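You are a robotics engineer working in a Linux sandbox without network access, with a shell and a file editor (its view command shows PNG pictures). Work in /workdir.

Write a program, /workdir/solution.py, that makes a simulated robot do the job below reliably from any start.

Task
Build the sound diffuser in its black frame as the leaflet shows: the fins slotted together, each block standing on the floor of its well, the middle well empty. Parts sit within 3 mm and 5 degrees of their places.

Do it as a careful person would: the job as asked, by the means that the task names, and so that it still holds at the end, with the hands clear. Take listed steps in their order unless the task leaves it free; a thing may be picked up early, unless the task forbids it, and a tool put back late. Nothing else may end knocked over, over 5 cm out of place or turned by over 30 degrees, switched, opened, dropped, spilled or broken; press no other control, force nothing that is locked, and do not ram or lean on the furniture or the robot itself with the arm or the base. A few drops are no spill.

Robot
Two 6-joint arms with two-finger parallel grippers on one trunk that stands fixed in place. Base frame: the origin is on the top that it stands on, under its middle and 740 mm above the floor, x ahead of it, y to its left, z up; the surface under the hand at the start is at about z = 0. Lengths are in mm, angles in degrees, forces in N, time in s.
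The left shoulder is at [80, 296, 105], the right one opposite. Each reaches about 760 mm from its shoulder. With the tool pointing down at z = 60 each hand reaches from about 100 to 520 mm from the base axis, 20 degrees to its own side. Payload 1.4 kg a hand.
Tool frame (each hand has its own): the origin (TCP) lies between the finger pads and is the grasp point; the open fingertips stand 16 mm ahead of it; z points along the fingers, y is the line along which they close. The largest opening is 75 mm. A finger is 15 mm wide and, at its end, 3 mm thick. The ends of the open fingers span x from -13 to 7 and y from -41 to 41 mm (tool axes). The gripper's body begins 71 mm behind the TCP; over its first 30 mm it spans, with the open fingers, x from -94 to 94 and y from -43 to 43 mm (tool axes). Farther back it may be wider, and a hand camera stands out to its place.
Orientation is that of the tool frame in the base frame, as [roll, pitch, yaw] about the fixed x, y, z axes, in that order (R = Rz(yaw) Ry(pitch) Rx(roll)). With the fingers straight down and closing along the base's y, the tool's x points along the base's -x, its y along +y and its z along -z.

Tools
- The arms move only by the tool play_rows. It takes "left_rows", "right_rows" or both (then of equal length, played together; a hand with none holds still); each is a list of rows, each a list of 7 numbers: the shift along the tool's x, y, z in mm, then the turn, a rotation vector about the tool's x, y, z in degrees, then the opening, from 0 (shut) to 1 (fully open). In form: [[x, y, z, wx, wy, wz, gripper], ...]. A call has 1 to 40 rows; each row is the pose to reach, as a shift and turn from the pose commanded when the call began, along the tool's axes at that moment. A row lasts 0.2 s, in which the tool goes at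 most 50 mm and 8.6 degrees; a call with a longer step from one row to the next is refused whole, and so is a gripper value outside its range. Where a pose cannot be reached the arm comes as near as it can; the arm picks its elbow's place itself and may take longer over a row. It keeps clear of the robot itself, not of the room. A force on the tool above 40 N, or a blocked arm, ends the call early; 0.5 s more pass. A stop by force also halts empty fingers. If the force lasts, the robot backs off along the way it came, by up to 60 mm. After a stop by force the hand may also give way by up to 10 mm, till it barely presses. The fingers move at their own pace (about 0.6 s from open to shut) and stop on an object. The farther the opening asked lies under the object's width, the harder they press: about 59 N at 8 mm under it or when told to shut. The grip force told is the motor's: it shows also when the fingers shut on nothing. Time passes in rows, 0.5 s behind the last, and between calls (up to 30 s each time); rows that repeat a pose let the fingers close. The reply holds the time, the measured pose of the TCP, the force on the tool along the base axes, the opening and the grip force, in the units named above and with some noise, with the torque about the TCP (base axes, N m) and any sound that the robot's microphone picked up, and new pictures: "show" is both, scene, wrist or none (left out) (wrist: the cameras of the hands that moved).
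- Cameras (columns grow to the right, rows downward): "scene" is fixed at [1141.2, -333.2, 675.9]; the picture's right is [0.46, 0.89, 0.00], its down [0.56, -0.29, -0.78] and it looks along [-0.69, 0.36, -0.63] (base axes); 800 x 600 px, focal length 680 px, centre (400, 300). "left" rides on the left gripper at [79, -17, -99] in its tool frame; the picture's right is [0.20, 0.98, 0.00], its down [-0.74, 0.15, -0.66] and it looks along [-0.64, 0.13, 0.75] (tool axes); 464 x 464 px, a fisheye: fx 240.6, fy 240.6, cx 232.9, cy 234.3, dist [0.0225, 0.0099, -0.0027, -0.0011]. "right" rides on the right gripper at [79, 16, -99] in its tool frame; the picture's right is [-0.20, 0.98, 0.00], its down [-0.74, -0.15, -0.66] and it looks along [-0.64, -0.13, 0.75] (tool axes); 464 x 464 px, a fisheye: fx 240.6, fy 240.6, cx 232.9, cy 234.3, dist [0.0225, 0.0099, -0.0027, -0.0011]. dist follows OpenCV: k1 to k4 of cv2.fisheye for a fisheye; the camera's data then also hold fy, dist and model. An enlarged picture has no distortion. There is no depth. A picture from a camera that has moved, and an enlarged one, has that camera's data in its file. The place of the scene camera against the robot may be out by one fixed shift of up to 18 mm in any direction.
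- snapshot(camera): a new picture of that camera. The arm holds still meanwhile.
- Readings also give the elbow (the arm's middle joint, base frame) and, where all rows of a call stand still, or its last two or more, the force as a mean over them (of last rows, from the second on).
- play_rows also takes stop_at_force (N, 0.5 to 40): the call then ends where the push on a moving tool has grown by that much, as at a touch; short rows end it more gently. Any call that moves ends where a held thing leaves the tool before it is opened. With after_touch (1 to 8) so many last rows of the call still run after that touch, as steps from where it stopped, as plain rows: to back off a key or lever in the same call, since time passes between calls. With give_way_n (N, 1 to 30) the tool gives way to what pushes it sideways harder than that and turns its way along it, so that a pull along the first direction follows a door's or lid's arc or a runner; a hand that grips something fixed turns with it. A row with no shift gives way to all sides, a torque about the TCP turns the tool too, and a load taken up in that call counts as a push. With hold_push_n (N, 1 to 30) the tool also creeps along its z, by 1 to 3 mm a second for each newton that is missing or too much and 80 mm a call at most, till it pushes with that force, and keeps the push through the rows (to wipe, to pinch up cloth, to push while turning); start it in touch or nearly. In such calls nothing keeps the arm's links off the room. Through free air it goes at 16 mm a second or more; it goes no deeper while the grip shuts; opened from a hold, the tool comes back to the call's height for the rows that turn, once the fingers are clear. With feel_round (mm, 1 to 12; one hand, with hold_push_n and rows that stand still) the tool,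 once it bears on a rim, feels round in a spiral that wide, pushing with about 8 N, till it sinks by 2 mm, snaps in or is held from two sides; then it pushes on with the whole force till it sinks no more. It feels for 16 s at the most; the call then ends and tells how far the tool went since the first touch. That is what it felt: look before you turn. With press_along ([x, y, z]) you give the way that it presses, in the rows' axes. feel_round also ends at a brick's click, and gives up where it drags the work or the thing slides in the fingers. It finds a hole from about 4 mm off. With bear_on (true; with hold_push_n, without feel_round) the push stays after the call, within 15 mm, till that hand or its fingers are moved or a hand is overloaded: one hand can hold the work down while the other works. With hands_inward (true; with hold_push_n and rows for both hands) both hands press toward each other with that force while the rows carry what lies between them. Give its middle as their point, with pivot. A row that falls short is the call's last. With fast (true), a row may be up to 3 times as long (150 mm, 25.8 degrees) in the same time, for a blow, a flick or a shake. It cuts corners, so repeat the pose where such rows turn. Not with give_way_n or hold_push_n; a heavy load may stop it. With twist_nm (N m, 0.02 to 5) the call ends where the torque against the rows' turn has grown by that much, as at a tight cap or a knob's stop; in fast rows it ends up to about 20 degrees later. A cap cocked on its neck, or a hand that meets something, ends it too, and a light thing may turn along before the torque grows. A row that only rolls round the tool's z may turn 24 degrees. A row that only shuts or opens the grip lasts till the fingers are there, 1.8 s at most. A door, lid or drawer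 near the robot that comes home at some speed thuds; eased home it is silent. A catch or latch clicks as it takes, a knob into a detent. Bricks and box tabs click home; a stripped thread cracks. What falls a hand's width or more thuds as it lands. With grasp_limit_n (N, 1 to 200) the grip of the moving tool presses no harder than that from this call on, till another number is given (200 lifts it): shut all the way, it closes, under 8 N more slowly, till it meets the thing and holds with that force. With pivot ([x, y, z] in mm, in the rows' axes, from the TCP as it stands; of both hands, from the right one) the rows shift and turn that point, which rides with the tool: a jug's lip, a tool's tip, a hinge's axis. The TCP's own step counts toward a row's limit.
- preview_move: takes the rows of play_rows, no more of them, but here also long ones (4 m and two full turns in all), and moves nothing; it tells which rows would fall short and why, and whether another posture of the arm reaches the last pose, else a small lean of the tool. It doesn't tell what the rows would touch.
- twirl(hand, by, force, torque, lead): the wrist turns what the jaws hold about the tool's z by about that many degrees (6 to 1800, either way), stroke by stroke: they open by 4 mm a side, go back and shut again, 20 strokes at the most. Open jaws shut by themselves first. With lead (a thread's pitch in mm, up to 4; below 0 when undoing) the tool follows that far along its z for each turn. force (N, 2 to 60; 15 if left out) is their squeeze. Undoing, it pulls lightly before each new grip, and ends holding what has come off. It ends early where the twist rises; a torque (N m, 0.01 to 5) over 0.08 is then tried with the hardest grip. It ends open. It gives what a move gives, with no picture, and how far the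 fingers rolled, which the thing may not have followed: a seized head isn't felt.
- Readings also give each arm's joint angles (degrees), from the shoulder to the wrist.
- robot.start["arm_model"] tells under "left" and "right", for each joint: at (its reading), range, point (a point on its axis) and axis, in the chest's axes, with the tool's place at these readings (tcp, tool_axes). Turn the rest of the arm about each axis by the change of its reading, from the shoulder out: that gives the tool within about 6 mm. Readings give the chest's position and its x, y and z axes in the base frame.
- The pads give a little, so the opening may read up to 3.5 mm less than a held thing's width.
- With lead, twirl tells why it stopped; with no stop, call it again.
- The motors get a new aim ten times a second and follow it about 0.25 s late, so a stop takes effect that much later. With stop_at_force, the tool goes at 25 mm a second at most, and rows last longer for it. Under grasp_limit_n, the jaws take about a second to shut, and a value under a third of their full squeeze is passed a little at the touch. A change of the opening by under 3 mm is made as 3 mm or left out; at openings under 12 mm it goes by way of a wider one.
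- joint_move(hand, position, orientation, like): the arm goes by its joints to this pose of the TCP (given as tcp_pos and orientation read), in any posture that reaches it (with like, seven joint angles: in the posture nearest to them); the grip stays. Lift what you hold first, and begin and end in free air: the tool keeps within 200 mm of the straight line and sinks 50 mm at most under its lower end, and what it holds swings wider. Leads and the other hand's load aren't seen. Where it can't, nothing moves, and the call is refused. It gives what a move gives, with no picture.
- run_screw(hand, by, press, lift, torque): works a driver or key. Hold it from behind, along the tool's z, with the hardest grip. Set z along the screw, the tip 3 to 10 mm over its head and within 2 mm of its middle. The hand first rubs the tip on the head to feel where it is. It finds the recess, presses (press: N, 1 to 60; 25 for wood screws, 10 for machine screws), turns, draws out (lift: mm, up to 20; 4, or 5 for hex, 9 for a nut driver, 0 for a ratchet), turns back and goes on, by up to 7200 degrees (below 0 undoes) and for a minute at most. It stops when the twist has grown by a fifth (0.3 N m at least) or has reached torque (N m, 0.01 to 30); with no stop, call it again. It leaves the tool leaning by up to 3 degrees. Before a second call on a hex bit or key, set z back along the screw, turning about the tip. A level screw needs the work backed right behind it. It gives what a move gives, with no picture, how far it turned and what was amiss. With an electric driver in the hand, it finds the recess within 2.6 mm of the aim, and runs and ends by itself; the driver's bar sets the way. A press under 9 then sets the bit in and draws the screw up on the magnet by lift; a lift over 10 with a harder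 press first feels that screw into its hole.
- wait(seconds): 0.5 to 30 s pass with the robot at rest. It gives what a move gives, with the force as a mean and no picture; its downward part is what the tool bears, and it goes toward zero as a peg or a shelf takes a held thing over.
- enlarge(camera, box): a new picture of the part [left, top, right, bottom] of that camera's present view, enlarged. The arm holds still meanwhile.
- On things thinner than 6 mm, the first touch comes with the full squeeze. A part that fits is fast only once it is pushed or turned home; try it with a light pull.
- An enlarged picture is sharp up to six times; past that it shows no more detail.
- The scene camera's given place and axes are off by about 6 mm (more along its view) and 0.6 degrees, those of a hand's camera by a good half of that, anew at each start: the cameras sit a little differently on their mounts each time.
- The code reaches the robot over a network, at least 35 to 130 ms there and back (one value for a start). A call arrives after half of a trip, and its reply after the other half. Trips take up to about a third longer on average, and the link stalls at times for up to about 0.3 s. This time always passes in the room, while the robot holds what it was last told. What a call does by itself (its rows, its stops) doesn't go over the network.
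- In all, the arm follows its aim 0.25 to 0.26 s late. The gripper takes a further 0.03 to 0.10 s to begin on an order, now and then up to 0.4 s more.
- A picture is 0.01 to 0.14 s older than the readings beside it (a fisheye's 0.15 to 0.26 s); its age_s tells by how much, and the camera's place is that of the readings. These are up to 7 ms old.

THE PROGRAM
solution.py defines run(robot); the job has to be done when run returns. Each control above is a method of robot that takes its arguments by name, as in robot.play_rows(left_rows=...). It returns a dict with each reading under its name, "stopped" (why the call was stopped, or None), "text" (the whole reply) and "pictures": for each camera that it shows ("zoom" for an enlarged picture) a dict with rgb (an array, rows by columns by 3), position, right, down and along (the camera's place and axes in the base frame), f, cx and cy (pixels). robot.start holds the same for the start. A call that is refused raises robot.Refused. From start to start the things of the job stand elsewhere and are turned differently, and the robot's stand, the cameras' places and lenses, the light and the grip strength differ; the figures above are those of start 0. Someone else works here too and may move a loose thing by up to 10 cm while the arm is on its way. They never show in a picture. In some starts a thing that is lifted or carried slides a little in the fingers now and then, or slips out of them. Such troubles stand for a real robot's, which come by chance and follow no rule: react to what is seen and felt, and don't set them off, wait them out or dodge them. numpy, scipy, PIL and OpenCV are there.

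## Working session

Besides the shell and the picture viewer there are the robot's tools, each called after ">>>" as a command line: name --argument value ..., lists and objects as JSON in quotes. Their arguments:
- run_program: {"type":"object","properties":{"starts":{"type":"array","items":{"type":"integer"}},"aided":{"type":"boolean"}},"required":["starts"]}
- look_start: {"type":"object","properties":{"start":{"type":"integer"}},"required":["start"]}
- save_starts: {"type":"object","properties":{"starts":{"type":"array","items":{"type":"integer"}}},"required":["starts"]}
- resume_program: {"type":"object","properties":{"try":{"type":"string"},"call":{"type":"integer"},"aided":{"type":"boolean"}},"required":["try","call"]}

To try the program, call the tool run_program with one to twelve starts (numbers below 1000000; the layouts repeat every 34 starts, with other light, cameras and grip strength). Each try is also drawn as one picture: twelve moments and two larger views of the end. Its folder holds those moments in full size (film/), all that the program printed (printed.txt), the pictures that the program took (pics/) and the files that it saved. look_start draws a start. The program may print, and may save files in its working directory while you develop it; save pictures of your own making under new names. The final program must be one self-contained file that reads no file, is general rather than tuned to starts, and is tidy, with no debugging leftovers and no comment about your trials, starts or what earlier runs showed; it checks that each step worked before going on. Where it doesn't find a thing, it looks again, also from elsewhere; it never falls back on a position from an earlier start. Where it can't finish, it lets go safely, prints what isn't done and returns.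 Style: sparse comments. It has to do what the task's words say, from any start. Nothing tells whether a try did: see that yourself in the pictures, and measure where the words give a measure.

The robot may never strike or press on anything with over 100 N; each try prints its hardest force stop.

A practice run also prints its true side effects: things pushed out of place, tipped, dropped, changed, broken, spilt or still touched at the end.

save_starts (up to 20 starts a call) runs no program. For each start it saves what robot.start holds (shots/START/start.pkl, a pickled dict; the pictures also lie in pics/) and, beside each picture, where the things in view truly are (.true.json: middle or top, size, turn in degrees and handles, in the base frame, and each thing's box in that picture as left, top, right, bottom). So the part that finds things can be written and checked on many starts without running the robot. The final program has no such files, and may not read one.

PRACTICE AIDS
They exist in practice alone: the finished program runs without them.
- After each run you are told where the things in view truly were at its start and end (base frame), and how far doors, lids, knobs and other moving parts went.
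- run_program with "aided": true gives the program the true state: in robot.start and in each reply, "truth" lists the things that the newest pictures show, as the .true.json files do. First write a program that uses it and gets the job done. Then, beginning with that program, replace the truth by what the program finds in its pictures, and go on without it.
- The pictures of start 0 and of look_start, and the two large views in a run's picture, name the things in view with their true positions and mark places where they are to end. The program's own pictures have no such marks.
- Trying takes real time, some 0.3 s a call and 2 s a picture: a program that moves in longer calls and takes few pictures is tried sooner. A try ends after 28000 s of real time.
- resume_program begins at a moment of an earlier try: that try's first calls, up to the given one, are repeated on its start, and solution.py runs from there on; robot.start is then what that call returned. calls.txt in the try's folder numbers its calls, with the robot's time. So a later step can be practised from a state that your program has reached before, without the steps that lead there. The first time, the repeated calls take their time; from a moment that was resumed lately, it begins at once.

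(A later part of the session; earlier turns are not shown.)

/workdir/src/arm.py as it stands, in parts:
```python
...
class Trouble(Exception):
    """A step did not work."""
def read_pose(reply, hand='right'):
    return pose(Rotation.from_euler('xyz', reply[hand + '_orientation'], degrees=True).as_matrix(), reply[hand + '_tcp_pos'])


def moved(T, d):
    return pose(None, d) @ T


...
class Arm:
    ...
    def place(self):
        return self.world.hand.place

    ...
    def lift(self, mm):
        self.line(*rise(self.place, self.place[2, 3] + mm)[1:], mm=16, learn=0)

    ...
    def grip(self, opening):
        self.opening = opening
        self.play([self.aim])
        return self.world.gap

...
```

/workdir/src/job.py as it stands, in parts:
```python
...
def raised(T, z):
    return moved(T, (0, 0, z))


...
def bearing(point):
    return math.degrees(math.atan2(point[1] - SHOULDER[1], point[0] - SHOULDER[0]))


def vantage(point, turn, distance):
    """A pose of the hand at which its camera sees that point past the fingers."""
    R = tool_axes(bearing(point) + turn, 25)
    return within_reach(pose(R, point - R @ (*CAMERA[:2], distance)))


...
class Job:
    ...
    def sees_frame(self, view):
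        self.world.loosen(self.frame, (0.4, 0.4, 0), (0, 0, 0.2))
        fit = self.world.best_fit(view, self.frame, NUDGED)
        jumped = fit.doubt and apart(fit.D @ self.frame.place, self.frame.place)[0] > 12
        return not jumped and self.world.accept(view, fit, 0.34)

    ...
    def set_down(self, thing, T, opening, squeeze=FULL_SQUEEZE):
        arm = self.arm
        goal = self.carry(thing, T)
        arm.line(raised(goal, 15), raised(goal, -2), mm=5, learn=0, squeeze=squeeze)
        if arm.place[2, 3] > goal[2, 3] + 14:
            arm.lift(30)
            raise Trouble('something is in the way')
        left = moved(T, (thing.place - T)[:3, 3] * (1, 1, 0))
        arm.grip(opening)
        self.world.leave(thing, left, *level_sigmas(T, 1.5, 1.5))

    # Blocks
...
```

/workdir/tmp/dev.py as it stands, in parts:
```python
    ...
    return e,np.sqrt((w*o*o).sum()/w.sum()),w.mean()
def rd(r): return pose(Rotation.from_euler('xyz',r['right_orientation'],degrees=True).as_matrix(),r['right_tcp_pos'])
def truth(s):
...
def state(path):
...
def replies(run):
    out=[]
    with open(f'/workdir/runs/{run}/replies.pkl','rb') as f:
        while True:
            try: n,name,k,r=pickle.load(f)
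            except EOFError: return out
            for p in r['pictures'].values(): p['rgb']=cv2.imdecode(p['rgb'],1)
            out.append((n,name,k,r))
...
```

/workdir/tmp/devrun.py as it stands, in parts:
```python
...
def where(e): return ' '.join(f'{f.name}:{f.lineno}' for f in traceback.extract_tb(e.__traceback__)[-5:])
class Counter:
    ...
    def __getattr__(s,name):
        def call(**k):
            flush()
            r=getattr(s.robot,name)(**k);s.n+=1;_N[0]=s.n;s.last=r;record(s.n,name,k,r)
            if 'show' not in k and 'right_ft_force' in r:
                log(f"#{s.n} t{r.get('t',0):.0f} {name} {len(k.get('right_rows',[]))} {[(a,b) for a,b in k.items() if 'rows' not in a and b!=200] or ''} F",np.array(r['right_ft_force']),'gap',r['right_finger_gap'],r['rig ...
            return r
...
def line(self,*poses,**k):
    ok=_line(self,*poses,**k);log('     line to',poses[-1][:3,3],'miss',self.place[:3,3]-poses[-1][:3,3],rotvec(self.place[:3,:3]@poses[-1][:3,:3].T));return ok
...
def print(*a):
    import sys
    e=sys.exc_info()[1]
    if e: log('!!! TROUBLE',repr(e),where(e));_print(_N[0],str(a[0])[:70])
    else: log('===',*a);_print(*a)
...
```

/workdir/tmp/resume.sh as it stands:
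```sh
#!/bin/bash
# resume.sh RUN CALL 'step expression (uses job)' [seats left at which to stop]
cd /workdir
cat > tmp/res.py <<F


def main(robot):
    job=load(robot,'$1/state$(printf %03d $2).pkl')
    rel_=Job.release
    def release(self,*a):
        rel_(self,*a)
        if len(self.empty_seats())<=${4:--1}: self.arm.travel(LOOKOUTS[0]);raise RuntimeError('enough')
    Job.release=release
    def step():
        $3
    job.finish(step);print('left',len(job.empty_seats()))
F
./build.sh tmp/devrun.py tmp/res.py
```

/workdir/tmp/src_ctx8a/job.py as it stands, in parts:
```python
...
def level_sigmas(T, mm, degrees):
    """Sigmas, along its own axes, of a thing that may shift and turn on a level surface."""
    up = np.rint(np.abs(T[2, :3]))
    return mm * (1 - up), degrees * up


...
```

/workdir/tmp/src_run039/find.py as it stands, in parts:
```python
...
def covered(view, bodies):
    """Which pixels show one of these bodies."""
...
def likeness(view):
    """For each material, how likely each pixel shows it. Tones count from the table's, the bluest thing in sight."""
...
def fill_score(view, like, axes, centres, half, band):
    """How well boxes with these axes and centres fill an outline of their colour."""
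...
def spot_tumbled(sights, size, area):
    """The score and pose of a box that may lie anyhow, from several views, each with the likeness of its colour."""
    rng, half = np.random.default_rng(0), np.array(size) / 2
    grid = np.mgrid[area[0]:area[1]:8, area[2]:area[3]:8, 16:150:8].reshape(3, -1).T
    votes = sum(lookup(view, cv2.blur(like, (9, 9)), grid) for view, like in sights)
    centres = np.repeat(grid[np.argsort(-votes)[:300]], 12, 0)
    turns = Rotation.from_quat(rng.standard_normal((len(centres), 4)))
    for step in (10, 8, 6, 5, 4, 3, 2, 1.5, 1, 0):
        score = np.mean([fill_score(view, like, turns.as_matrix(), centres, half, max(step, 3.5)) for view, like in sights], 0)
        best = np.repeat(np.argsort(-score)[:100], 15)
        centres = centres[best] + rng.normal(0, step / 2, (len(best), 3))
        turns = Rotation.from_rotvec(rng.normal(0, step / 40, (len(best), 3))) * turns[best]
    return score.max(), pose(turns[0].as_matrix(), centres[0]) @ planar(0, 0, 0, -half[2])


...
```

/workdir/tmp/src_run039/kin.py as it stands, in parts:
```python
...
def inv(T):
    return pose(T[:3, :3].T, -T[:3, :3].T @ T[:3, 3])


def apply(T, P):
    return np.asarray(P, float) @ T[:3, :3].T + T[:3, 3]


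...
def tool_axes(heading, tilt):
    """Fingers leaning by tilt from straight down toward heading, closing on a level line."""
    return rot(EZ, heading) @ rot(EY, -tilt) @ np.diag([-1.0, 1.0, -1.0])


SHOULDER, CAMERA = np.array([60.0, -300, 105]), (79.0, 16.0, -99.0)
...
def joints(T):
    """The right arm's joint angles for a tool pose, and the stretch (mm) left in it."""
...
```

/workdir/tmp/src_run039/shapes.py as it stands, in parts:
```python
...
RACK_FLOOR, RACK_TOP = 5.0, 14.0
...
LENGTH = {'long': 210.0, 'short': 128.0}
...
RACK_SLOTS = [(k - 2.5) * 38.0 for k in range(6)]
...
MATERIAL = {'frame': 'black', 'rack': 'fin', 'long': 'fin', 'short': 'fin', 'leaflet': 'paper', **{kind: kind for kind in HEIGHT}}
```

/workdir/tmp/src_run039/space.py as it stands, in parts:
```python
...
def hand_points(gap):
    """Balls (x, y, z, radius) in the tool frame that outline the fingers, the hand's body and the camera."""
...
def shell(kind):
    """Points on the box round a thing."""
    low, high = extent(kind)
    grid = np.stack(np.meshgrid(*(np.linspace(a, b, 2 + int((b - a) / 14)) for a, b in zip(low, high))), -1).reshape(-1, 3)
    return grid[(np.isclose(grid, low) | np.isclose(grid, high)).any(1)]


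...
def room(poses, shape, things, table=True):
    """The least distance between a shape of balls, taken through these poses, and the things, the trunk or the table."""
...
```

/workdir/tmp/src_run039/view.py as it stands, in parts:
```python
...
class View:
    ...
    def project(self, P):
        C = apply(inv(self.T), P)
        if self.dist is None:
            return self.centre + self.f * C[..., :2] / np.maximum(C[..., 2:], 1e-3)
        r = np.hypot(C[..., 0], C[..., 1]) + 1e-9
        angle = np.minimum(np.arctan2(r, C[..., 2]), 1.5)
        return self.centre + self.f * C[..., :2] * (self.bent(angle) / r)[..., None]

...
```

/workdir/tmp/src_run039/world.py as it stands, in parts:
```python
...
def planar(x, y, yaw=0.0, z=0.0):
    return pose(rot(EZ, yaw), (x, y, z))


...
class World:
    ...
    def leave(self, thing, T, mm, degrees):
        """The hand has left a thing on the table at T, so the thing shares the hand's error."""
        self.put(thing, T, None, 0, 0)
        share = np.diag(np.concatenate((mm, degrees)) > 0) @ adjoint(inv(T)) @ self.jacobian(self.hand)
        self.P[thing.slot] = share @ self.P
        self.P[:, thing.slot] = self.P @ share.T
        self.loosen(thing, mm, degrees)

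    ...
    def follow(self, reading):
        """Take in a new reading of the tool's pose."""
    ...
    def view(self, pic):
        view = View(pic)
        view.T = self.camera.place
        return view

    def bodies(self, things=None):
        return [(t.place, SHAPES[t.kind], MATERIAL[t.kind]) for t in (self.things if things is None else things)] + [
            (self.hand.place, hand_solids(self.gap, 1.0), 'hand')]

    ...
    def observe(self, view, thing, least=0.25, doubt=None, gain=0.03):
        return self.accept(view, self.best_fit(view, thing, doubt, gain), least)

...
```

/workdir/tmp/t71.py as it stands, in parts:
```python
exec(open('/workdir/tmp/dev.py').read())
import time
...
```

View /workdir/tmp/a.jpg

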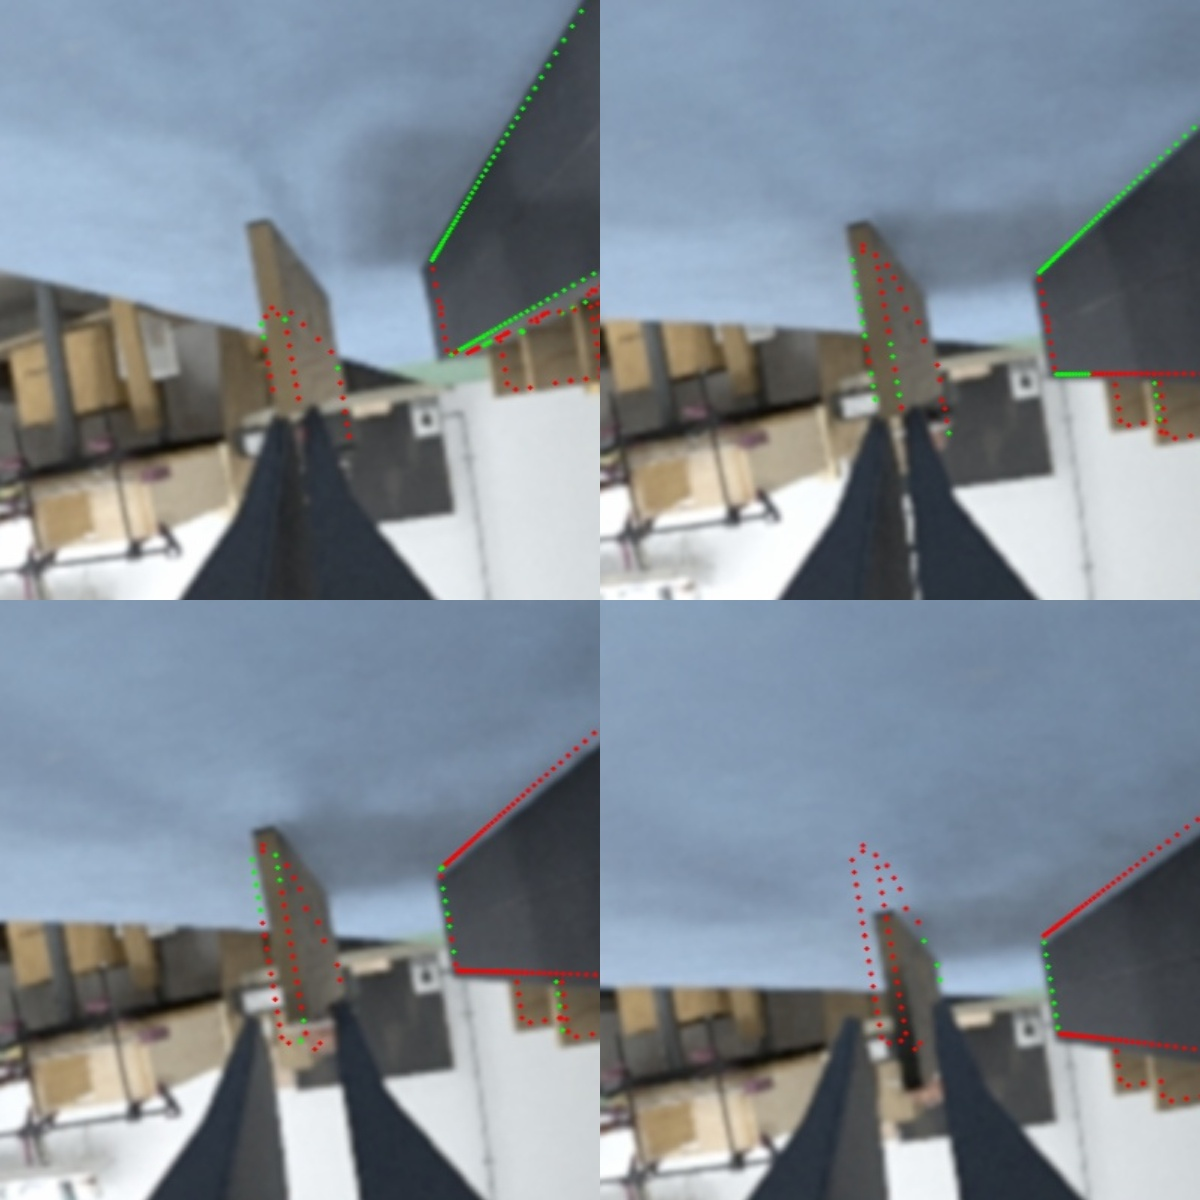

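```bash
cd /workdir && for r in 035_start1 035_start2 035_start7 037_start7; do echo "== $r"; grep -v "fit\|seek\|REL\|^ *File\|^    [a-z~^]\|^  *[~^]\|^$\|^Trace\|^During" runs/$r/log.txt | grep -B4 "^#.*held thing left" | cut -c1-125 | sed 's/  */ /g'; done; python - <<'E'
import cv2,numpy as np,glob
ims=[]
for r in ('035_start1','035_start2','035_start7','037_start7'):
    f=sorted(glob.glob(f'/workdir/runs/{r}/film/*'));im=cv2.imread(f[-1]);print(f[-1],im.shape);ims.append(cv2.resize(im,(800,600)))
cv2.imwrite('/workdir/tmp/a.jpg',np.vstack([np.hstack(ims[:2]),np.hstack(ims[2:])]))
E
```

```text
== 035_start1
 line to [666.55 72.07 38.41] miss [-1.07 1.94 1.88] [ 0.17 -0.02 -0.01]
 crept miss [-1.07 1.94 1.88] [ 0.17 -0.02 -0.01] stretch 11.8
=== pull_fin ('long', array([773.96, 79.58, 5. ]))
#77 t151 play_rows 4 [('grasp_limit_n', 12)] F [-7.8 -4. 1.7] gap 5.9 44.7 
#78 t154 play_rows 35 F [-4.5 -3.8 -0.1] gap 0.0 44.5 stopped in row 8 (right hand): the held thing left the tool; the comma
--
 line to [670.01 71.8 38.41] miss [-1.15 3.05 1.09] [0.22 0.01 0.09]
 crept miss [-1.15 3.05 1.09] [0.22 0.01 0.09] stretch 9.0
=== pull_fin ('long', array([777.42, 79.41, 5.11]))
#92 t188 play_rows 4 [('grasp_limit_n', 12)] F [2.8 1.6 0.9] gap 5.9 13.6 
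#93 t191 play_rows 35 F [-0.2 -0.7 -1. ] gap 0.0 45.5 stopped in row 12 (right hand): the held thing left the tool; the comm
== 035_start2
#86 t178 play_rows 13 F [-4.9 -5.4 -0.3] gap 23.8 0.0 
 line to [577.19 80.07 33.42] miss [-1.63 1.6 1.68] [-0.12 -0.1 0.09]
 crept miss [-1.63 1.6 1.68] [-0.12 -0.1 0.09] stretch 14.7
#87 t180 play_rows 1 F [-5.3 -6.9 -0.5] gap 3.1 55.8 
#88 t181 play_rows 5 F [-0.2 -0.5 -1.9] gap 0.0 43.0 stopped in row 5 (right hand): the held thing left the tool; the comman
== 035_start7
#198 t404 play_rows 4 F [-2.8 -1.2 1.1] gap 23.8 0.1 
 crept miss [-1.09 2.24 1.26] [-0.04 -0.17 0.11] stretch 7.1
=== pull_fin ('short', array([774.29, 7.82, 5. ]))
#199 t407 play_rows 4 [('grasp_limit_n', 12)] F [-2.1 -0.9 0.7] gap 5.6 11.7 
#200 t409 play_rows 29 F [-0.4 -0.5 -0.4] gap 0.0 40.5 stopped in row 8 (right hand): the held thing left the tool; the comm
--
#214 t441 play_rows 4 F [-4.7 -1.6 0.1] gap 24.0 0.1 
 crept miss [-2.21 1.9 -3.27] [-0.3 0.35 -0.09] stretch 3.7
=== pull_fin ('short', array([779.09, 7.72, 4.98]))
#215 t444 play_rows 4 [('grasp_limit_n', 12)] F [-2.7 -1.9 0.3] gap 5.2 11.9 
#216 t446 play_rows 30 F [-7.3 -2.9 -0.8] gap 1.0 0.0 stopped in row 5 (right hand): the held thing left the tool; the comma
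== 037_start7
#204 t413 play_rows 4 F [6.7 2.6 0.5] gap 23.8 0.0 
#205 t415 play_rows 4 F [1.7 0.9 1.4] gap 23.8 0.1 
 crept miss [ 0.9 0.29 -0.78] [-0.25 0. 0.25] stretch 6.7
#206 t416 play_rows 1 F [-0.9 -0.4 2. ] gap 5.6 52.7 
#207 t418 play_rows 21 F [-5.3 -3. -1.4] gap 0.0 40.9 stopped in row 7 (right hand): the held thing left the tool; the comm
/workdir/runs/035_start1/film/11_298s.png (400, 640, 3)
/workdir/runs/035_start2/film/11_204s.png (400, 640, 3)
/workdir/runs/035_start7/film/11_545s.png (400, 640, 3)
/workdir/runs/037_start7/film/11_440s.png (400, 640, 3)
```

View /workdir/tmp/a.jpg

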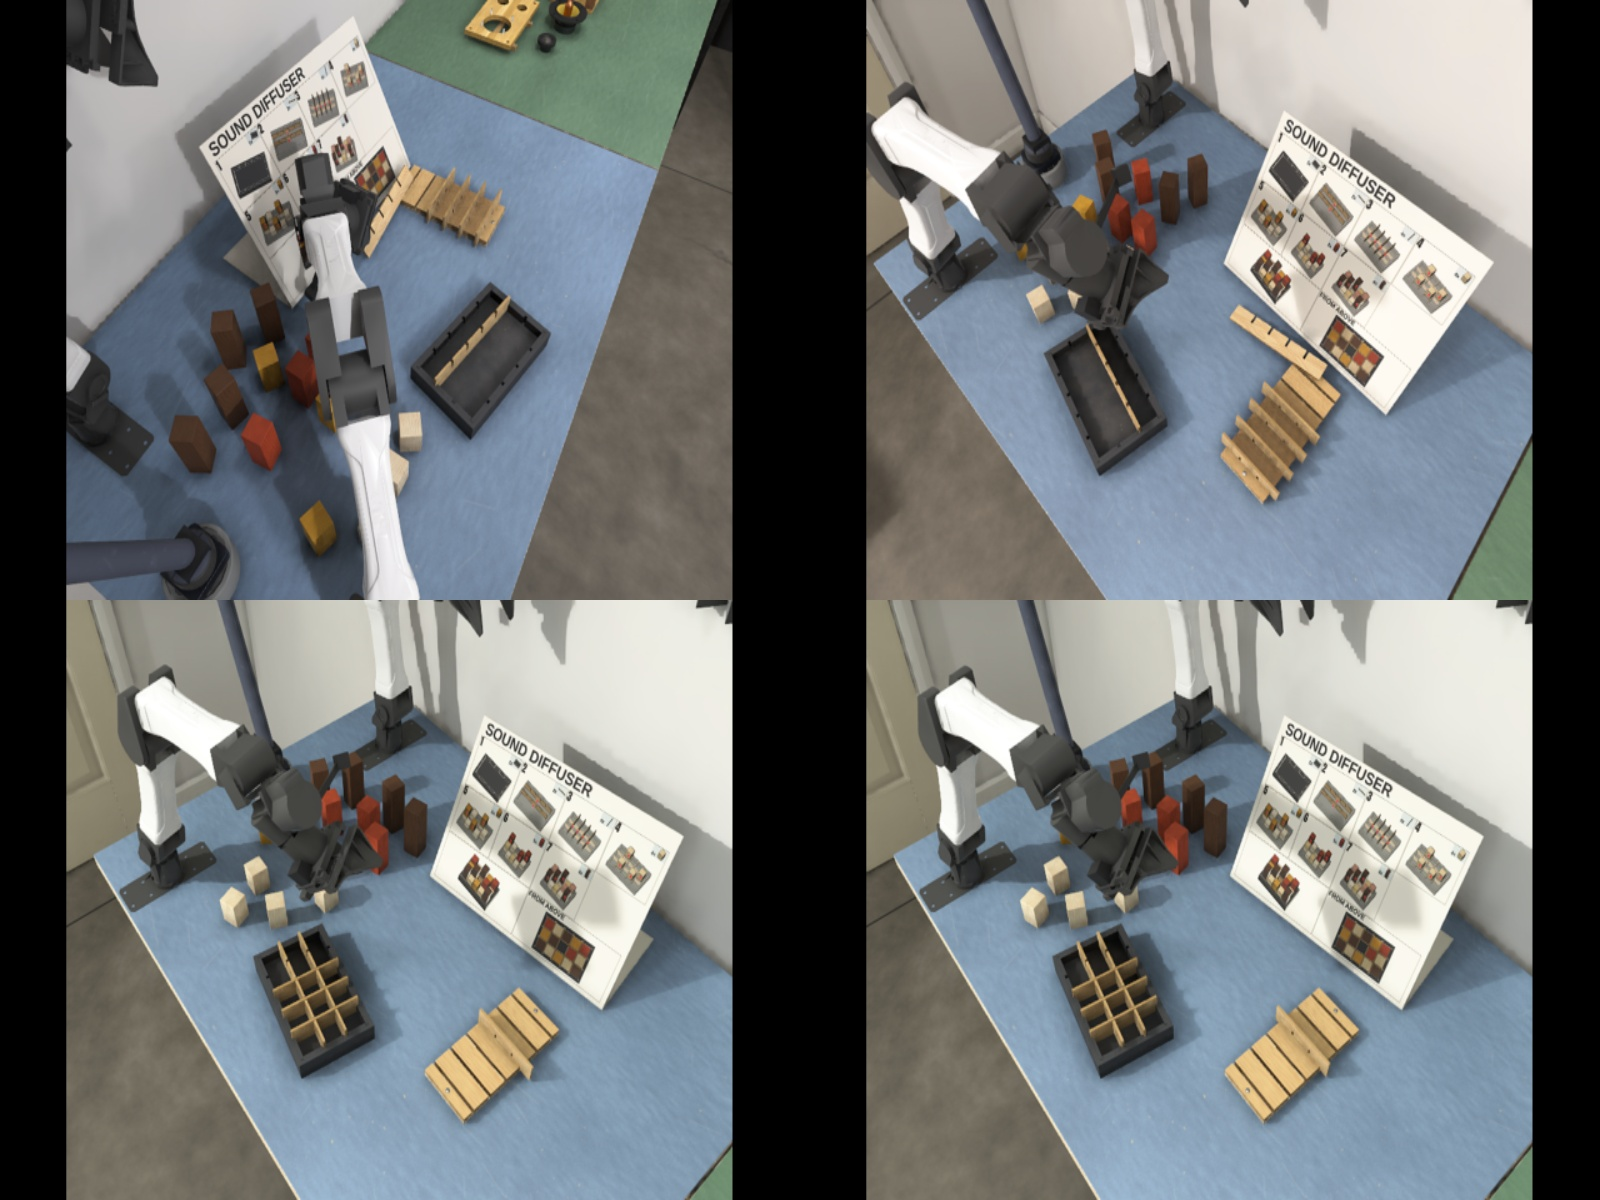

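```bash
cd /workdir && python - <<'E'
p='src/job.py';s=open(p).read()
def rep(a,b,n=1):
    global s
    assert s.count(a)==n,(a,s.count(a));s=s.replace(a,b)
rep('''        if arm.place[2, 3] > goal[2, 3] + 14:
            arm.lift(30)
            raise Trouble('something is in the way')
        left = moved(T, (thing.place - T)[:3, 3] * (1, 1, 0))
        arm.grip(opening)
        self.world.leave(thing, left, *level_sigmas(T, 1.5, 1.5))
''','''        high = (arm.place - goal)[2, 3]
        if high > 17:
            arm.lift(30)
            raise Trouble('something is in the way')
        if high > 6:
            arm.line(raised(arm.place, -2), learn=0, squeeze=squeeze)
        self.world.leave(thing, moved(T, (thing.place - T)[:3, 3] * (1, 1, 0)), *level_sigmas(T, 1.5, 1.5))
        arm.grip(opening)
''')
open(p,'w').write(s)
E
cat tmp/replay.py; cat tmp/survtest.py; ls -t tmp/t*.py | head -5; grep -l spot_tumbled tmp/*.py
```

```text
"""replay(run, srcdir): feeds recorded replies through the code; set hooks on the returned namespace first"""
import sys,os,pickle,cv2,numpy as np
def code(src='/workdir/src'):
    g={}
    for f in ('kin','shapes','view','world','find','space','arm','job'): exec(compile(open(f'{src}/{f}.py').read(),f+'.py','exec'),g)
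    return g
class End(Exception): pass
class Robot:
    Refused=type('Refused',(Exception,),{})
    def __init__(s,run):
        s.R=[]
        with open(f'/workdir/runs/{run}/replies.pkl','rb') as f:
            while True:
                try: n,name,k,r=pickle.load(f)
                except EOFError: break
                if name=='snapshot': continue
                for p in r['pictures'].values(): p['rgb']=cv2.imdecode(p['rgb'],1)
                s.R.append((n,name,k,r))
        s.start=s.R[0][3];s.i=0
    def __getattr__(s,name):
        def call(**k):
            s.i+=1
            if s.i>=len(s.R): raise End
            s.n,nm,kk,r=s.R[s.i]
            if nm!=name or ('show' in k)!=('show' in kk): print('diverged at',s.n);raise End
            return r
        return call
def replay(g,run):
    r=Robot(run);job=g['Job'](r);g['park_left'](r);step=job.survey
    try:
        while True:
            try: step();step=job.recover;job.work();break
            except g['Trouble']: step=job.recover
    except End: pass
    return job
"""replay the first survey of recorded runs through solution.py"""
import sys,os,pickle,cv2,time
os.makedirs('/tmp/smoke',exist_ok=True);os.chdir('/tmp/smoke')
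g={};exec(compile(open('/workdir/solution.py').read(),'solution.py','exec'),g);g['DRAW']=False
for run in sys.argv[1:]:
    R=[]
    with open(f'/workdir/runs/{run}/replies.pkl','rb') as f:
        while len(R)<14:
            try: n,name,k,r=pickle.load(f)
            except EOFError: break
            for p in r['pictures'].values(): p['rgb']=cv2.imdecode(p['rgb'],1)
            R.append(r)
    class Robot:
        Refused=type('Refused',(Exception,),{});start=R[0];i=0
        def __getattr__(s,name):
            def call(**k): s.i+=1;return R[s.i]
            return call
    t=time.time();job=g['Job'](g['Counter'](Robot()));g['park_left'](job.arm.robot)
    try: job.survey()
    except g['Trouble'] as e: print(run,'TROUBLE',e);continue
    print(run,'missing',[k for k in [*g['LENGTH'],*g['HEIGHT']] for _ in range(job.missing(k))],'frame',job.frame.place[:2,3],'leaflet',len(job.loose('leaflet')),f'{time.time()-t:.0f}s')
tmp/t72.py
tmp/t71.py
tmp/t70.py
tmp/t65.py
tmp/t64.py
tmp/find_new.py
tmp/t71.py
```

```bash
cd /workdir && for r in 039_start150 041_start150 035_start2 039_start149 039_start145 037_start7; do echo $r $(grep "=== saved\|look at\|survey missing" runs/$r/log.txt | awk '/missing \[.(long|short)/{f=1} {if($1~/^#/)print substr($1,2); else if($2=="saved")print "S"$3$4; else print "M"$4}' | tr '\n' ' ' | grep -o "S[0-9]*trouble [0-9 ]*M\['\(long\|short\)'\] S[0-9]*survey [0-9 ]*" | head -1); done
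cat > tmp/t73.py <<'E'
exec(open('/workdir/tmp/dev.py').read())
def sights_of(run,st,calls):
    job=state(f'{run}/state{st:03d}.pkl');w=job.world;job.sights=[]
    for n,name,k,r in replies(run):
        if 'right_tcp_pos' in r and calls[0]-1<=n<=calls[-1]:
            w.follow(read_pose(r));w.gap=r['right_finger_gap']
            if n in calls:
                v=w.view(r['pictures']['right']);job.sees_frame(v);w.observe(v,job.rack,.3)
                job.sights.append((v,likeness(v),covered(v,w.bodies([]))))
    return job
E
```

```text
039_start150 S202trouble 209 211 213 215 217 M['short'] S217survey 219 221
041_start150 S204trouble 211 213 215 217 219 M['short'] S219survey 221 223
035_start2 S88trouble 95 97 99 M['long'] S99survey
039_start149 S71trouble 78 80 82 84 86 M['long'] S86survey 88 90
039_start145 S62trouble 68 70 72 74 76 M['long'] S76survey 78 80
037_start7 S207trouble 214 216 218 M['short'] S218survey
```

```bash
cd /workdir && sed -i 's/area\[2\]:area\[3\]:8, 16:150:8\]/area[2]:area[3]:8, half.min():150:8]/' src/find.py && cat > tmp/t74.py <<'E'
exec(open('/workdir/tmp/t73.py').read())
import time
ims=[]
for run,st,calls,kind in (('039_start150',217,(209,211,213,215,217,219,221),'short'),('041_start150',219,(211,213,215,217,219,221,223),'short'),('035_start2',99,(95,97,99),'long'),
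   ('039_start149',86,(78,80,82,84,86,88,90),'long'),('039_start145',76,(68,70,72,74,76,78,80),'long'),('037_start7',218,(214,216,218),'short')):
    job=sights_of(run,st,calls);w=job.world;t=time.time()
    known=w.bodies([t for t in w.things if MATERIAL[t.kind]=='fin'])[:-1]
    S=[(view,np.where(hidden|covered(view,known),np.float32(.4),like['fin'])) for view,like,hidden in job.sights]
    score,T=spot_tumbled(S,(LENGTH[kind],4,34),(50,900,-410,300))
    print(run,round(score,2),T[:3,3],T[:3,0],T[:3,2],round(time.time()-t,1))
    grooves=[job.rack.place@planar(x,y,0,RACK_FLOOR+17) for y in RACK_SLOTS for x in range(-90,21,5)]
    G=np.array(grooves);sc=np.mean([fill_score(v,l,G[:,:3,:3],G[:,:3,3],np.array([LENGTH[kind]/2,2,17]),3.5) for v,l in S],0).reshape(6,-1)
    print('   grooves',sc.max(1),sc.argmax(1)*5-90)
    for k in (0,2):
        v,l=S[k];im=cv2.cvtColor(np.uint8(l*255),cv2.COLOR_GRAY2BGR)
        for p in v.project(apply(T,shell(kind))): cv2.circle(im,tuple(np.int32(p)),1,(0,0,255),-1)
        ims.append(im)
cv2.imwrite('tmp/a.jpg',np.vstack([np.hstack(ims[i:i+4]) for i in (0,4,8)]))
E
python tmp/t74.py
```

```text
039_start150 0.28 [516.7  240.27   8.7 ] [ 0.25  0.83 -0.5 ] [0.22 0.45 0.87] 1.3
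   grooves [0.12 0.13 0.12 0.13 0.13 0.15] [-45   5 -45   5   5  10]
041_start150 0.38 [716.   152.75  28.67] [-0.76 -0.28  0.59] [-0.6   0.65 -0.46] 1.3
   grooves [0.14 0.12 0.12 0.12 0.13 0.15] [-40   5  10  10   5   5]
035_start2 0.64 [794.38 183.53  -4.56] [ 0.74  0.38 -0.55] [ 0.67 -0.46  0.58] 0.6
   grooves [0.14 0.16 0.13 0.15 0.12 0.24] [-40 -45 -35 -40 -85 -80]
039_start149 0.34 [763.61  52.53  41.85] [-0.29  0.95  0.14] [-0.82 -0.32  0.48] 1.3
   grooves [0.16 0.15 0.15 0.13 0.09 0.18] [-45 -40 -45 -45 -80 -20]
039_start145 0.26 [761.68 -29.5   -3.62] [ 0.19  0.97 -0.17] [-0.78  0.04 -0.63] 1.3
   grooves [0.16 0.15 0.12 0.16 0.12 0.09] [-45 -45 -45 -40 -85 -90]
037_start7 0.69 [745.91 199.92  31.02] [ 0.69  0.49 -0.53] [-0.72  0.44 -0.53] 0.6
   grooves [0.13 0.12 0.13 0.14 0.12 0.16] [ 0  5 10  5  0  5]
```

View /workdir/tmp/a.jpg

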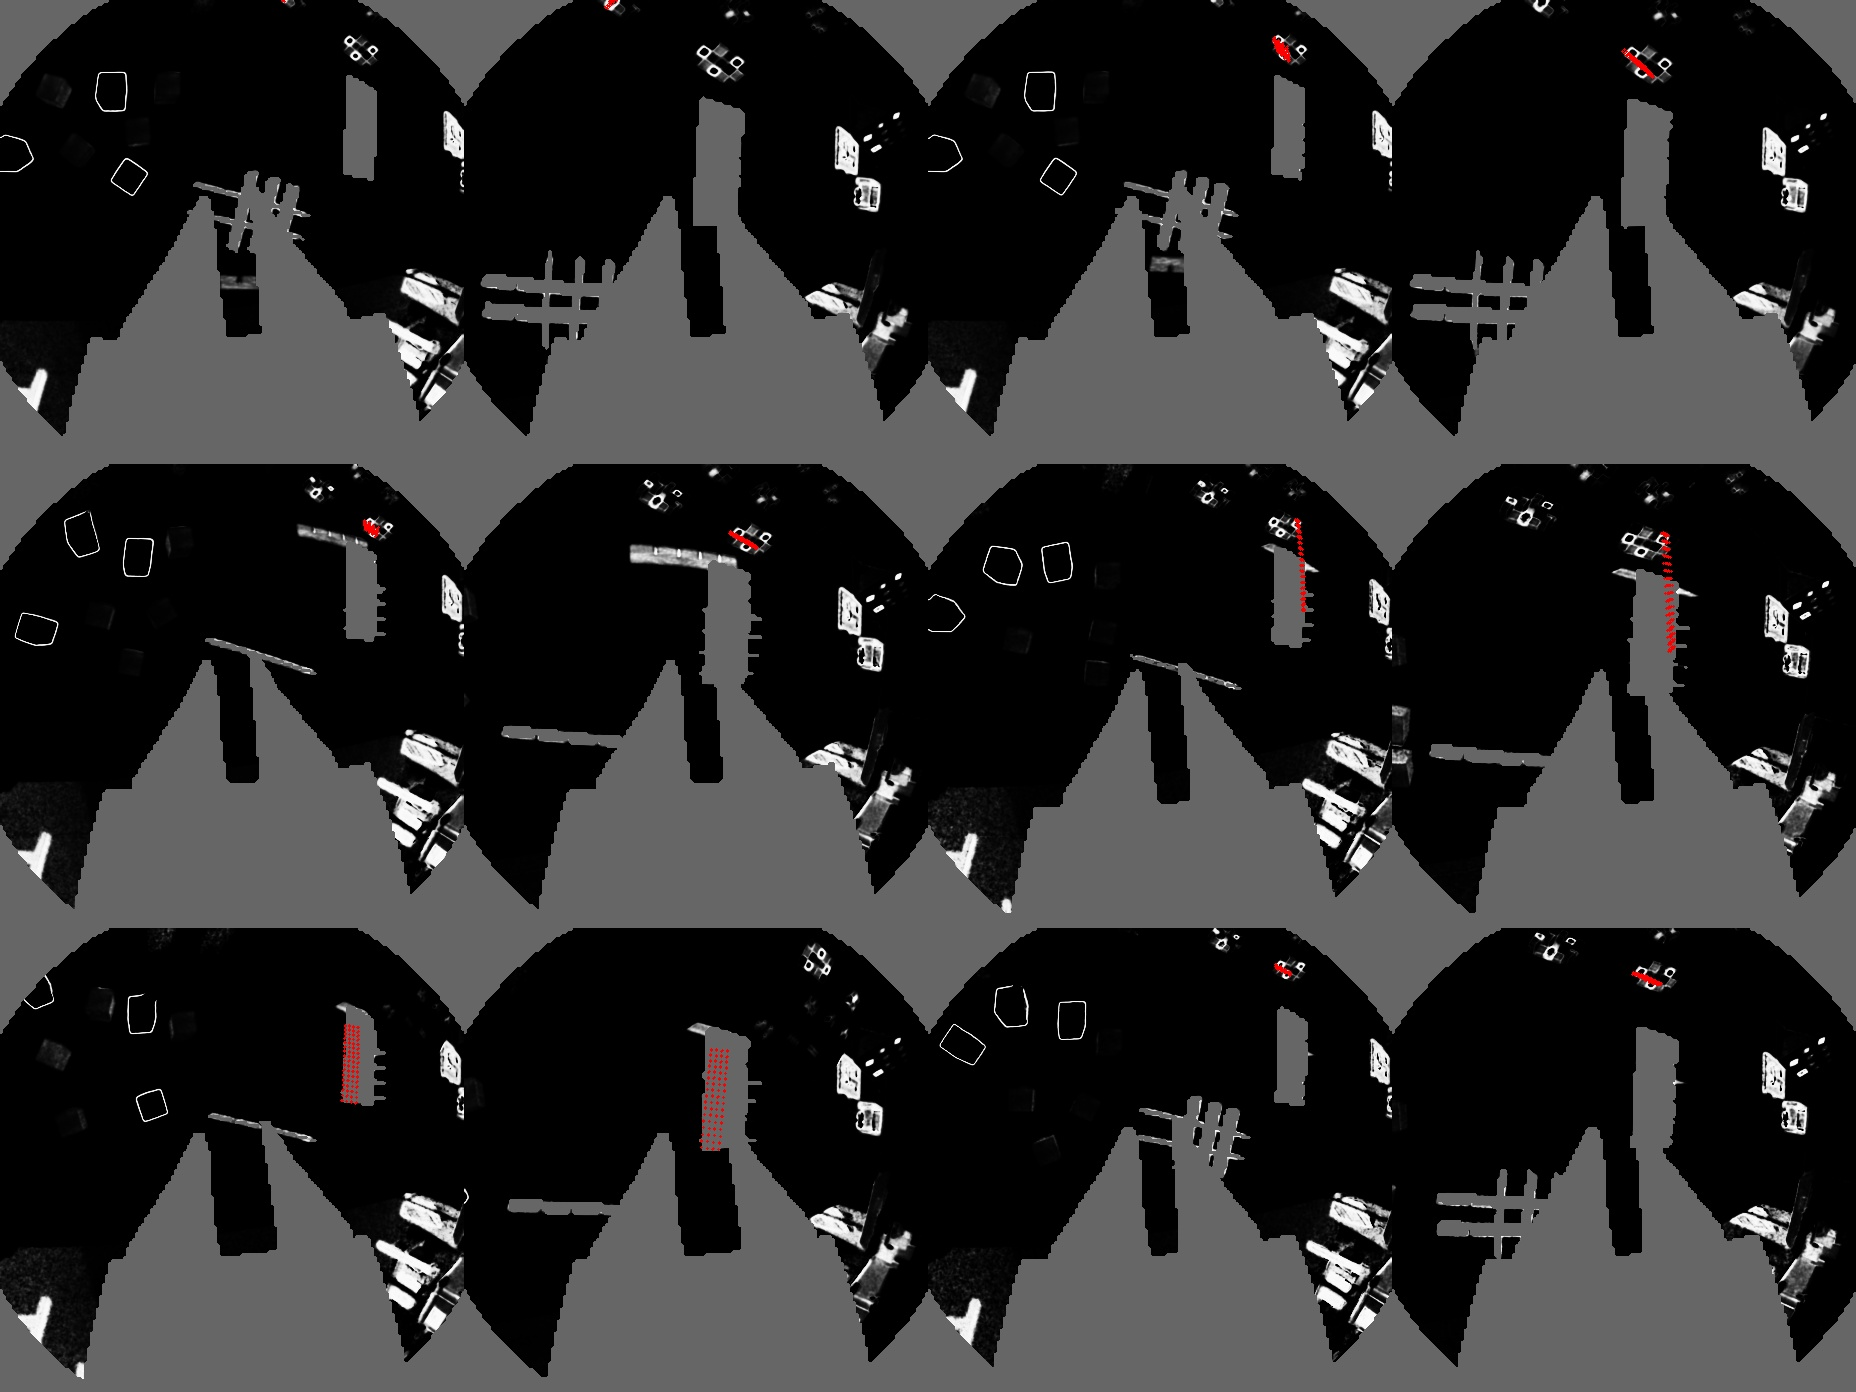

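```bash
cd /workdir && python - <<'E'
p='src/job.py';s=open(p).read()
def rep(a,b,n=1):
    global s
    assert s.count(a)==n,(a,s.count(a));s=s.replace(a,b)
rep('''    R = tool_axes(bearing(point) + turn, 25)
''','''    R = tool_axes(bearing(point) + turn, np.interp(math.dist(point[:2], SHOULDER[:2]), (500, 700), (25, 55)))
''')
open(p,'w').write(s)
E
python - <<'E'
exec(open('/workdir/tmp/dev.py').read())
job=state('039_start149/state086.pkl')
for y in (-60,0,60):
  for turn,d in ((-25,90),(0,90),(25,90),(40,60)):
    P=apply(job.rack.place,(-70,y,20));T=vantage(P,turn,d);print(y,turn,T[:3,3],apply(T,CAMERA),joints(T)[0],apply(inv(T),P),round(room([T],hand_points(75),job.world.things)))
E
tmp/resume.sh 039_start149 86 'arm=job.arm;arm.grip(OPEN);[(arm.travel(vantage(apply(job.rack.place,(-70,y,20)),turn,d)),job.world.observe(arm.look(),job.rack)) for y,turn,d in ((0,-25,90),(0,0,90),(0,25,90),(0,40,60))];save(job);raise RuntimeError("enough")' 14
```

```text
-60 -25 [ 647.65 -108.41  138.46] [523.49 -78.95 142.25] [ 22.42  54.64  32.24  47.12 111.39  19.4 ] [ 65.37  27.48 106.07] 92
-60 0 [ 660.36 -111.35  138.46] [ 535.38 -137.12  142.25] [17.18 52.79 36.55 40.98 88.73 -1.08] [ 67.36  15.48 103.72] 88
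-60 25 [ 646.41 -117.97  138.46] [ 544.03 -194.15  142.25] [ 12.46  53.98  33.32  47.52  66.59 -21.54] [ 55.81  -5.88 117.34] 76
-60 40 [ 629.16 -105.21  119.06] [ 549.98 -205.28  122.85] [ 12.05  56.62  31.62  52.86  56.22 -34.57] [ 44.47 -40.87 100.72] 55
0 -25 [638.23 -54.58 137.24] [512.06 -35.44 133.64] [ 27.73  53.21  37.35  40.19 112.91  18.54] [ 63.25  30.62 110.93] 96
0 0 [656.91 -56.38 137.24] [534.48 -92.36 133.64] [21.93 53.91 36.93 36.13 88.68 -0.99] [ 68.18  15.48 104.38] 85
0 25 [645.2  -66.16 137.24] [ 549.43 -150.51  133.64] [ 16.66  56.29  31.36  43.9   65.01 -20.53] [ 57.57  -6.21 118.49] 82
0 40 [623.01 -56.02 119.2 ] [ 552.34 -162.28  115.6 ] [ 16.08  57.63  31.64  48.8   53.91 -33.27] [ 44.88 -45.93 105.35] 62
60 -25 [627.17  -5.16 136.33] [500.1    4.25 128.41] [ 32.35  55.4   34.78  38.6  113.69  17.89] [ 58.01  36.6  119.98] 100
60 0 [645.74  -6.02 136.33] [526.59 -51.19 128.41] [26.38 55.63 35.26 34.12 88.69 -0.92] [ 61.8   15.16 114.57] 86
60 25 [629.82 -18.99 136.33] [ 540.93 -110.28  128.41] [ 20.93  54.92  35.51  39.13  64.24 -19.75] [ 49.83 -15.84 131.66] 88
60 40 [607.91 -10.13 119.13] [ 545.68 -121.31  111.2 ] [ 20.27  57.55  33.08  45.5   52.7  -32.23] [ 39.63 -59.45 116.22] 72
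```

>>> resume_program --try "039_start149" --call 86

```text
start 149: the program ran to its end; ended at 186 s after 9 calls; force stops 0; side effects: none; picture: runs/043_start149/film.png
truly, at the start (base frame, mm): diffuser frame middle [504.0, -54.0, 18.0], turned -11.0 degrees; long fin middle [760.0, 37.0, 22.0], turned 0.0 degrees; long fin middle [760.0, 75.0, 22.0], turned 0.0 degrees; short fin middle [760.0, -115.0, 22.0], turned 0.0 degrees; short fin middle [760.0, -77.0, 22.0], turned 0.0 degrees; short fin middle [760.0, -39.0, 22.0], turned 0.0 degrees; short fin middle [760.0, -1.0, 22.0], turned 0.0 degrees; maple diffuser block middle [333.0, -147.0, 25.0], turned -11.0 degrees; maple diffuser block middle [327.0, -208.0, 25.0], turned -5.0 degrees; maple diffuser block middle [211.0, -159.0, 25.0], turned -13.0 degrees; maple diffuser block middle [335.0, -61.0, 25.0], turned 5.0 degrees; bamboo diffuser block middle [261.0, -50.0, 34.0], turned 14.0 degrees; bamboo diffuser block middle [185.0, -55.0, 34.0], turned -11.0 degrees; bamboo diffuser block middle [93.0, -118.0, 34.0], turned 40.0 degrees; padauk diffuser block middle [339.0, 24.0, 43.0], turned 9.0 degrees; padauk diffuser block middle [275.0, 41.0, 43.0], turned 2.0 degrees
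truly, at the end (base frame, mm): diffuser frame middle [480.0, -221.0, 18.0], turned -13.0 degrees; long fin middle [484.0, -206.0, 53.0], turned -13.0 degrees; long fin middle [700.0, 96.0, 16.0], turned 6.0 degrees; short fin middle [760.0, -115.0, 22.0], turned 0.0 degrees; short fin middle [760.0, -77.0, 22.0], turned 0.0 degrees; short fin middle [760.0, -39.0, 22.0], turned 0.0 degrees; short fin middle [760.0, -1.0, 22.0], turned 0.0 degrees; maple diffuser block middle [333.0, -147.0, 25.0], turned -11.0 degrees; maple diffuser block middle [327.0, -208.0, 25.0], turned -5.0 degrees; maple diffuser block middle [211.0, -159.0, 25.0], turned -13.0 degrees; maple diffuser block middle [335.0, -61.0, 25.0], turned 5.0 degrees; bamboo diffuser block middle [261.0, -50.0, 34.0], turned 14.0 degrees; bamboo diffuser block middle [185.0, -55.0, 34.0], turned -11.0 degrees; bamboo diffuser block middle [93.0, -118.0, 34.0], turned 40.0 degrees; padauk diffuser block middle [339.0, 24.0, 43.0], turned 9.0 degrees; walnut diffuser block middle [117.0, 62.0, 52.0], turned 22.0 degrees
95 END
```

```bash
cd /workdir && sed -i "s#039_start149/state086#037_start7/state218#" solution.py && grep -n "load(robot,'" solution.py
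```

```text
1796:    job=load(robot,'037_start7/state218.pkl')
```

>>> resume_program --try "037_start7" --call 218

```text
start 7: the program ran to its end; ended at 453 s after 9 calls; force stops 0; side effects: none; picture: runs/044_start7/film.png
truly, at the start (base frame, mm): diffuser frame middle [512.0, -30.0, 18.0], turned 9.0 degrees; long fin middle [760.0, 37.0, 22.0], turned 0.0 degrees; long fin middle [760.0, 75.0, 22.0], turned 0.0 degrees; short fin middle [760.0, -115.0, 22.0], turned 0.0 degrees; short fin middle [760.0, -77.0, 22.0], turned 0.0 degrees; short fin middle [760.0, -39.0, 22.0], turned 0.0 degrees; short fin middle [760.0, -1.0, 22.0], turned 0.0 degrees; maple diffuser block middle [411.0, -215.0, 25.0], turned 32.0 degrees; maple diffuser block middle [297.0, -174.0, 25.0], turned -25.0 degrees; maple diffuser block middle [204.0, -163.0, 25.0], turned -2.0 degrees; maple diffuser block middle [327.0, -75.0, 25.0], turned 4.0 degrees; bamboo diffuser block middle [269.0, -49.0, 34.0], turned 4.0 degrees; bamboo diffuser block middle [181.0, -28.0, 34.0], turned 4.0 degrees; bamboo diffuser block middle [112.0, -80.0, 34.0], turned -34.0 degrees; padauk diffuser block middle [322.0, 60.0, 43.0], turned 13.0 degrees; padauk diffuser block middle [256.0, 90.0, 43.0], turned 13.0 degrees
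truly, at the end (base frame, mm): diffuser frame middle [482.0, -216.0, 18.0], turned -11.0 degrees; long fin middle [485.0, -196.0, 35.0], turned -11.0 degrees; long fin middle [478.0, -236.0, 35.0], turned -11.0 degrees; short fin middle [542.0, -227.0, 35.0], turned 80.0 degrees; short fin middle [502.0, -220.0, 35.0], turned 80.0 degrees; short fin middle [462.0, -213.0, 35.0], turned 79.0 degrees; short fin middle [762.0, -1.0, 22.0], turned 0.0 degrees; maple diffuser block middle [239.0, -236.0, 25.0], turned 19.0 degrees; maple diffuser block middle [297.0, -174.0, 25.0], turned -25.0 degrees; maple diffuser block middle [204.0, -163.0, 25.0], turned -2.0 degrees; maple diffuser block middle [327.0, -75.0, 25.0], turned 4.0 degrees; bamboo diffuser block middle [269.0, -49.0, 34.0], turned 4.0 degrees; bamboo diffuser block middle [112.0, -80.0, 34.0], turned -34.0 degrees; padauk diffuser block middle [322.0, 60.0, 43.0], turned 13.0 degrees; padauk diffuser block middle [256.0, 90.0, 43.0], turned 13.0 degrees; padauk diffuser block middle [188.0, 39.0, 43.0], turned -14.0 degrees
227 END
```

```bash
cd /workdir && python - <<'E'
import cv2,numpy as np,glob
rows=[]
for r in ('043_start149','044_start7'):
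    f=sorted(glob.glob(f'runs/{r}/v*.jpg'));rows.append(np.hstack([cv2.resize(cv2.imread(n)[100:700,120:820],(467,400)) for n in f]))
cv2.imwrite('tmp/a.jpg',np.vstack(rows))
E
```

```text
(no output)
```

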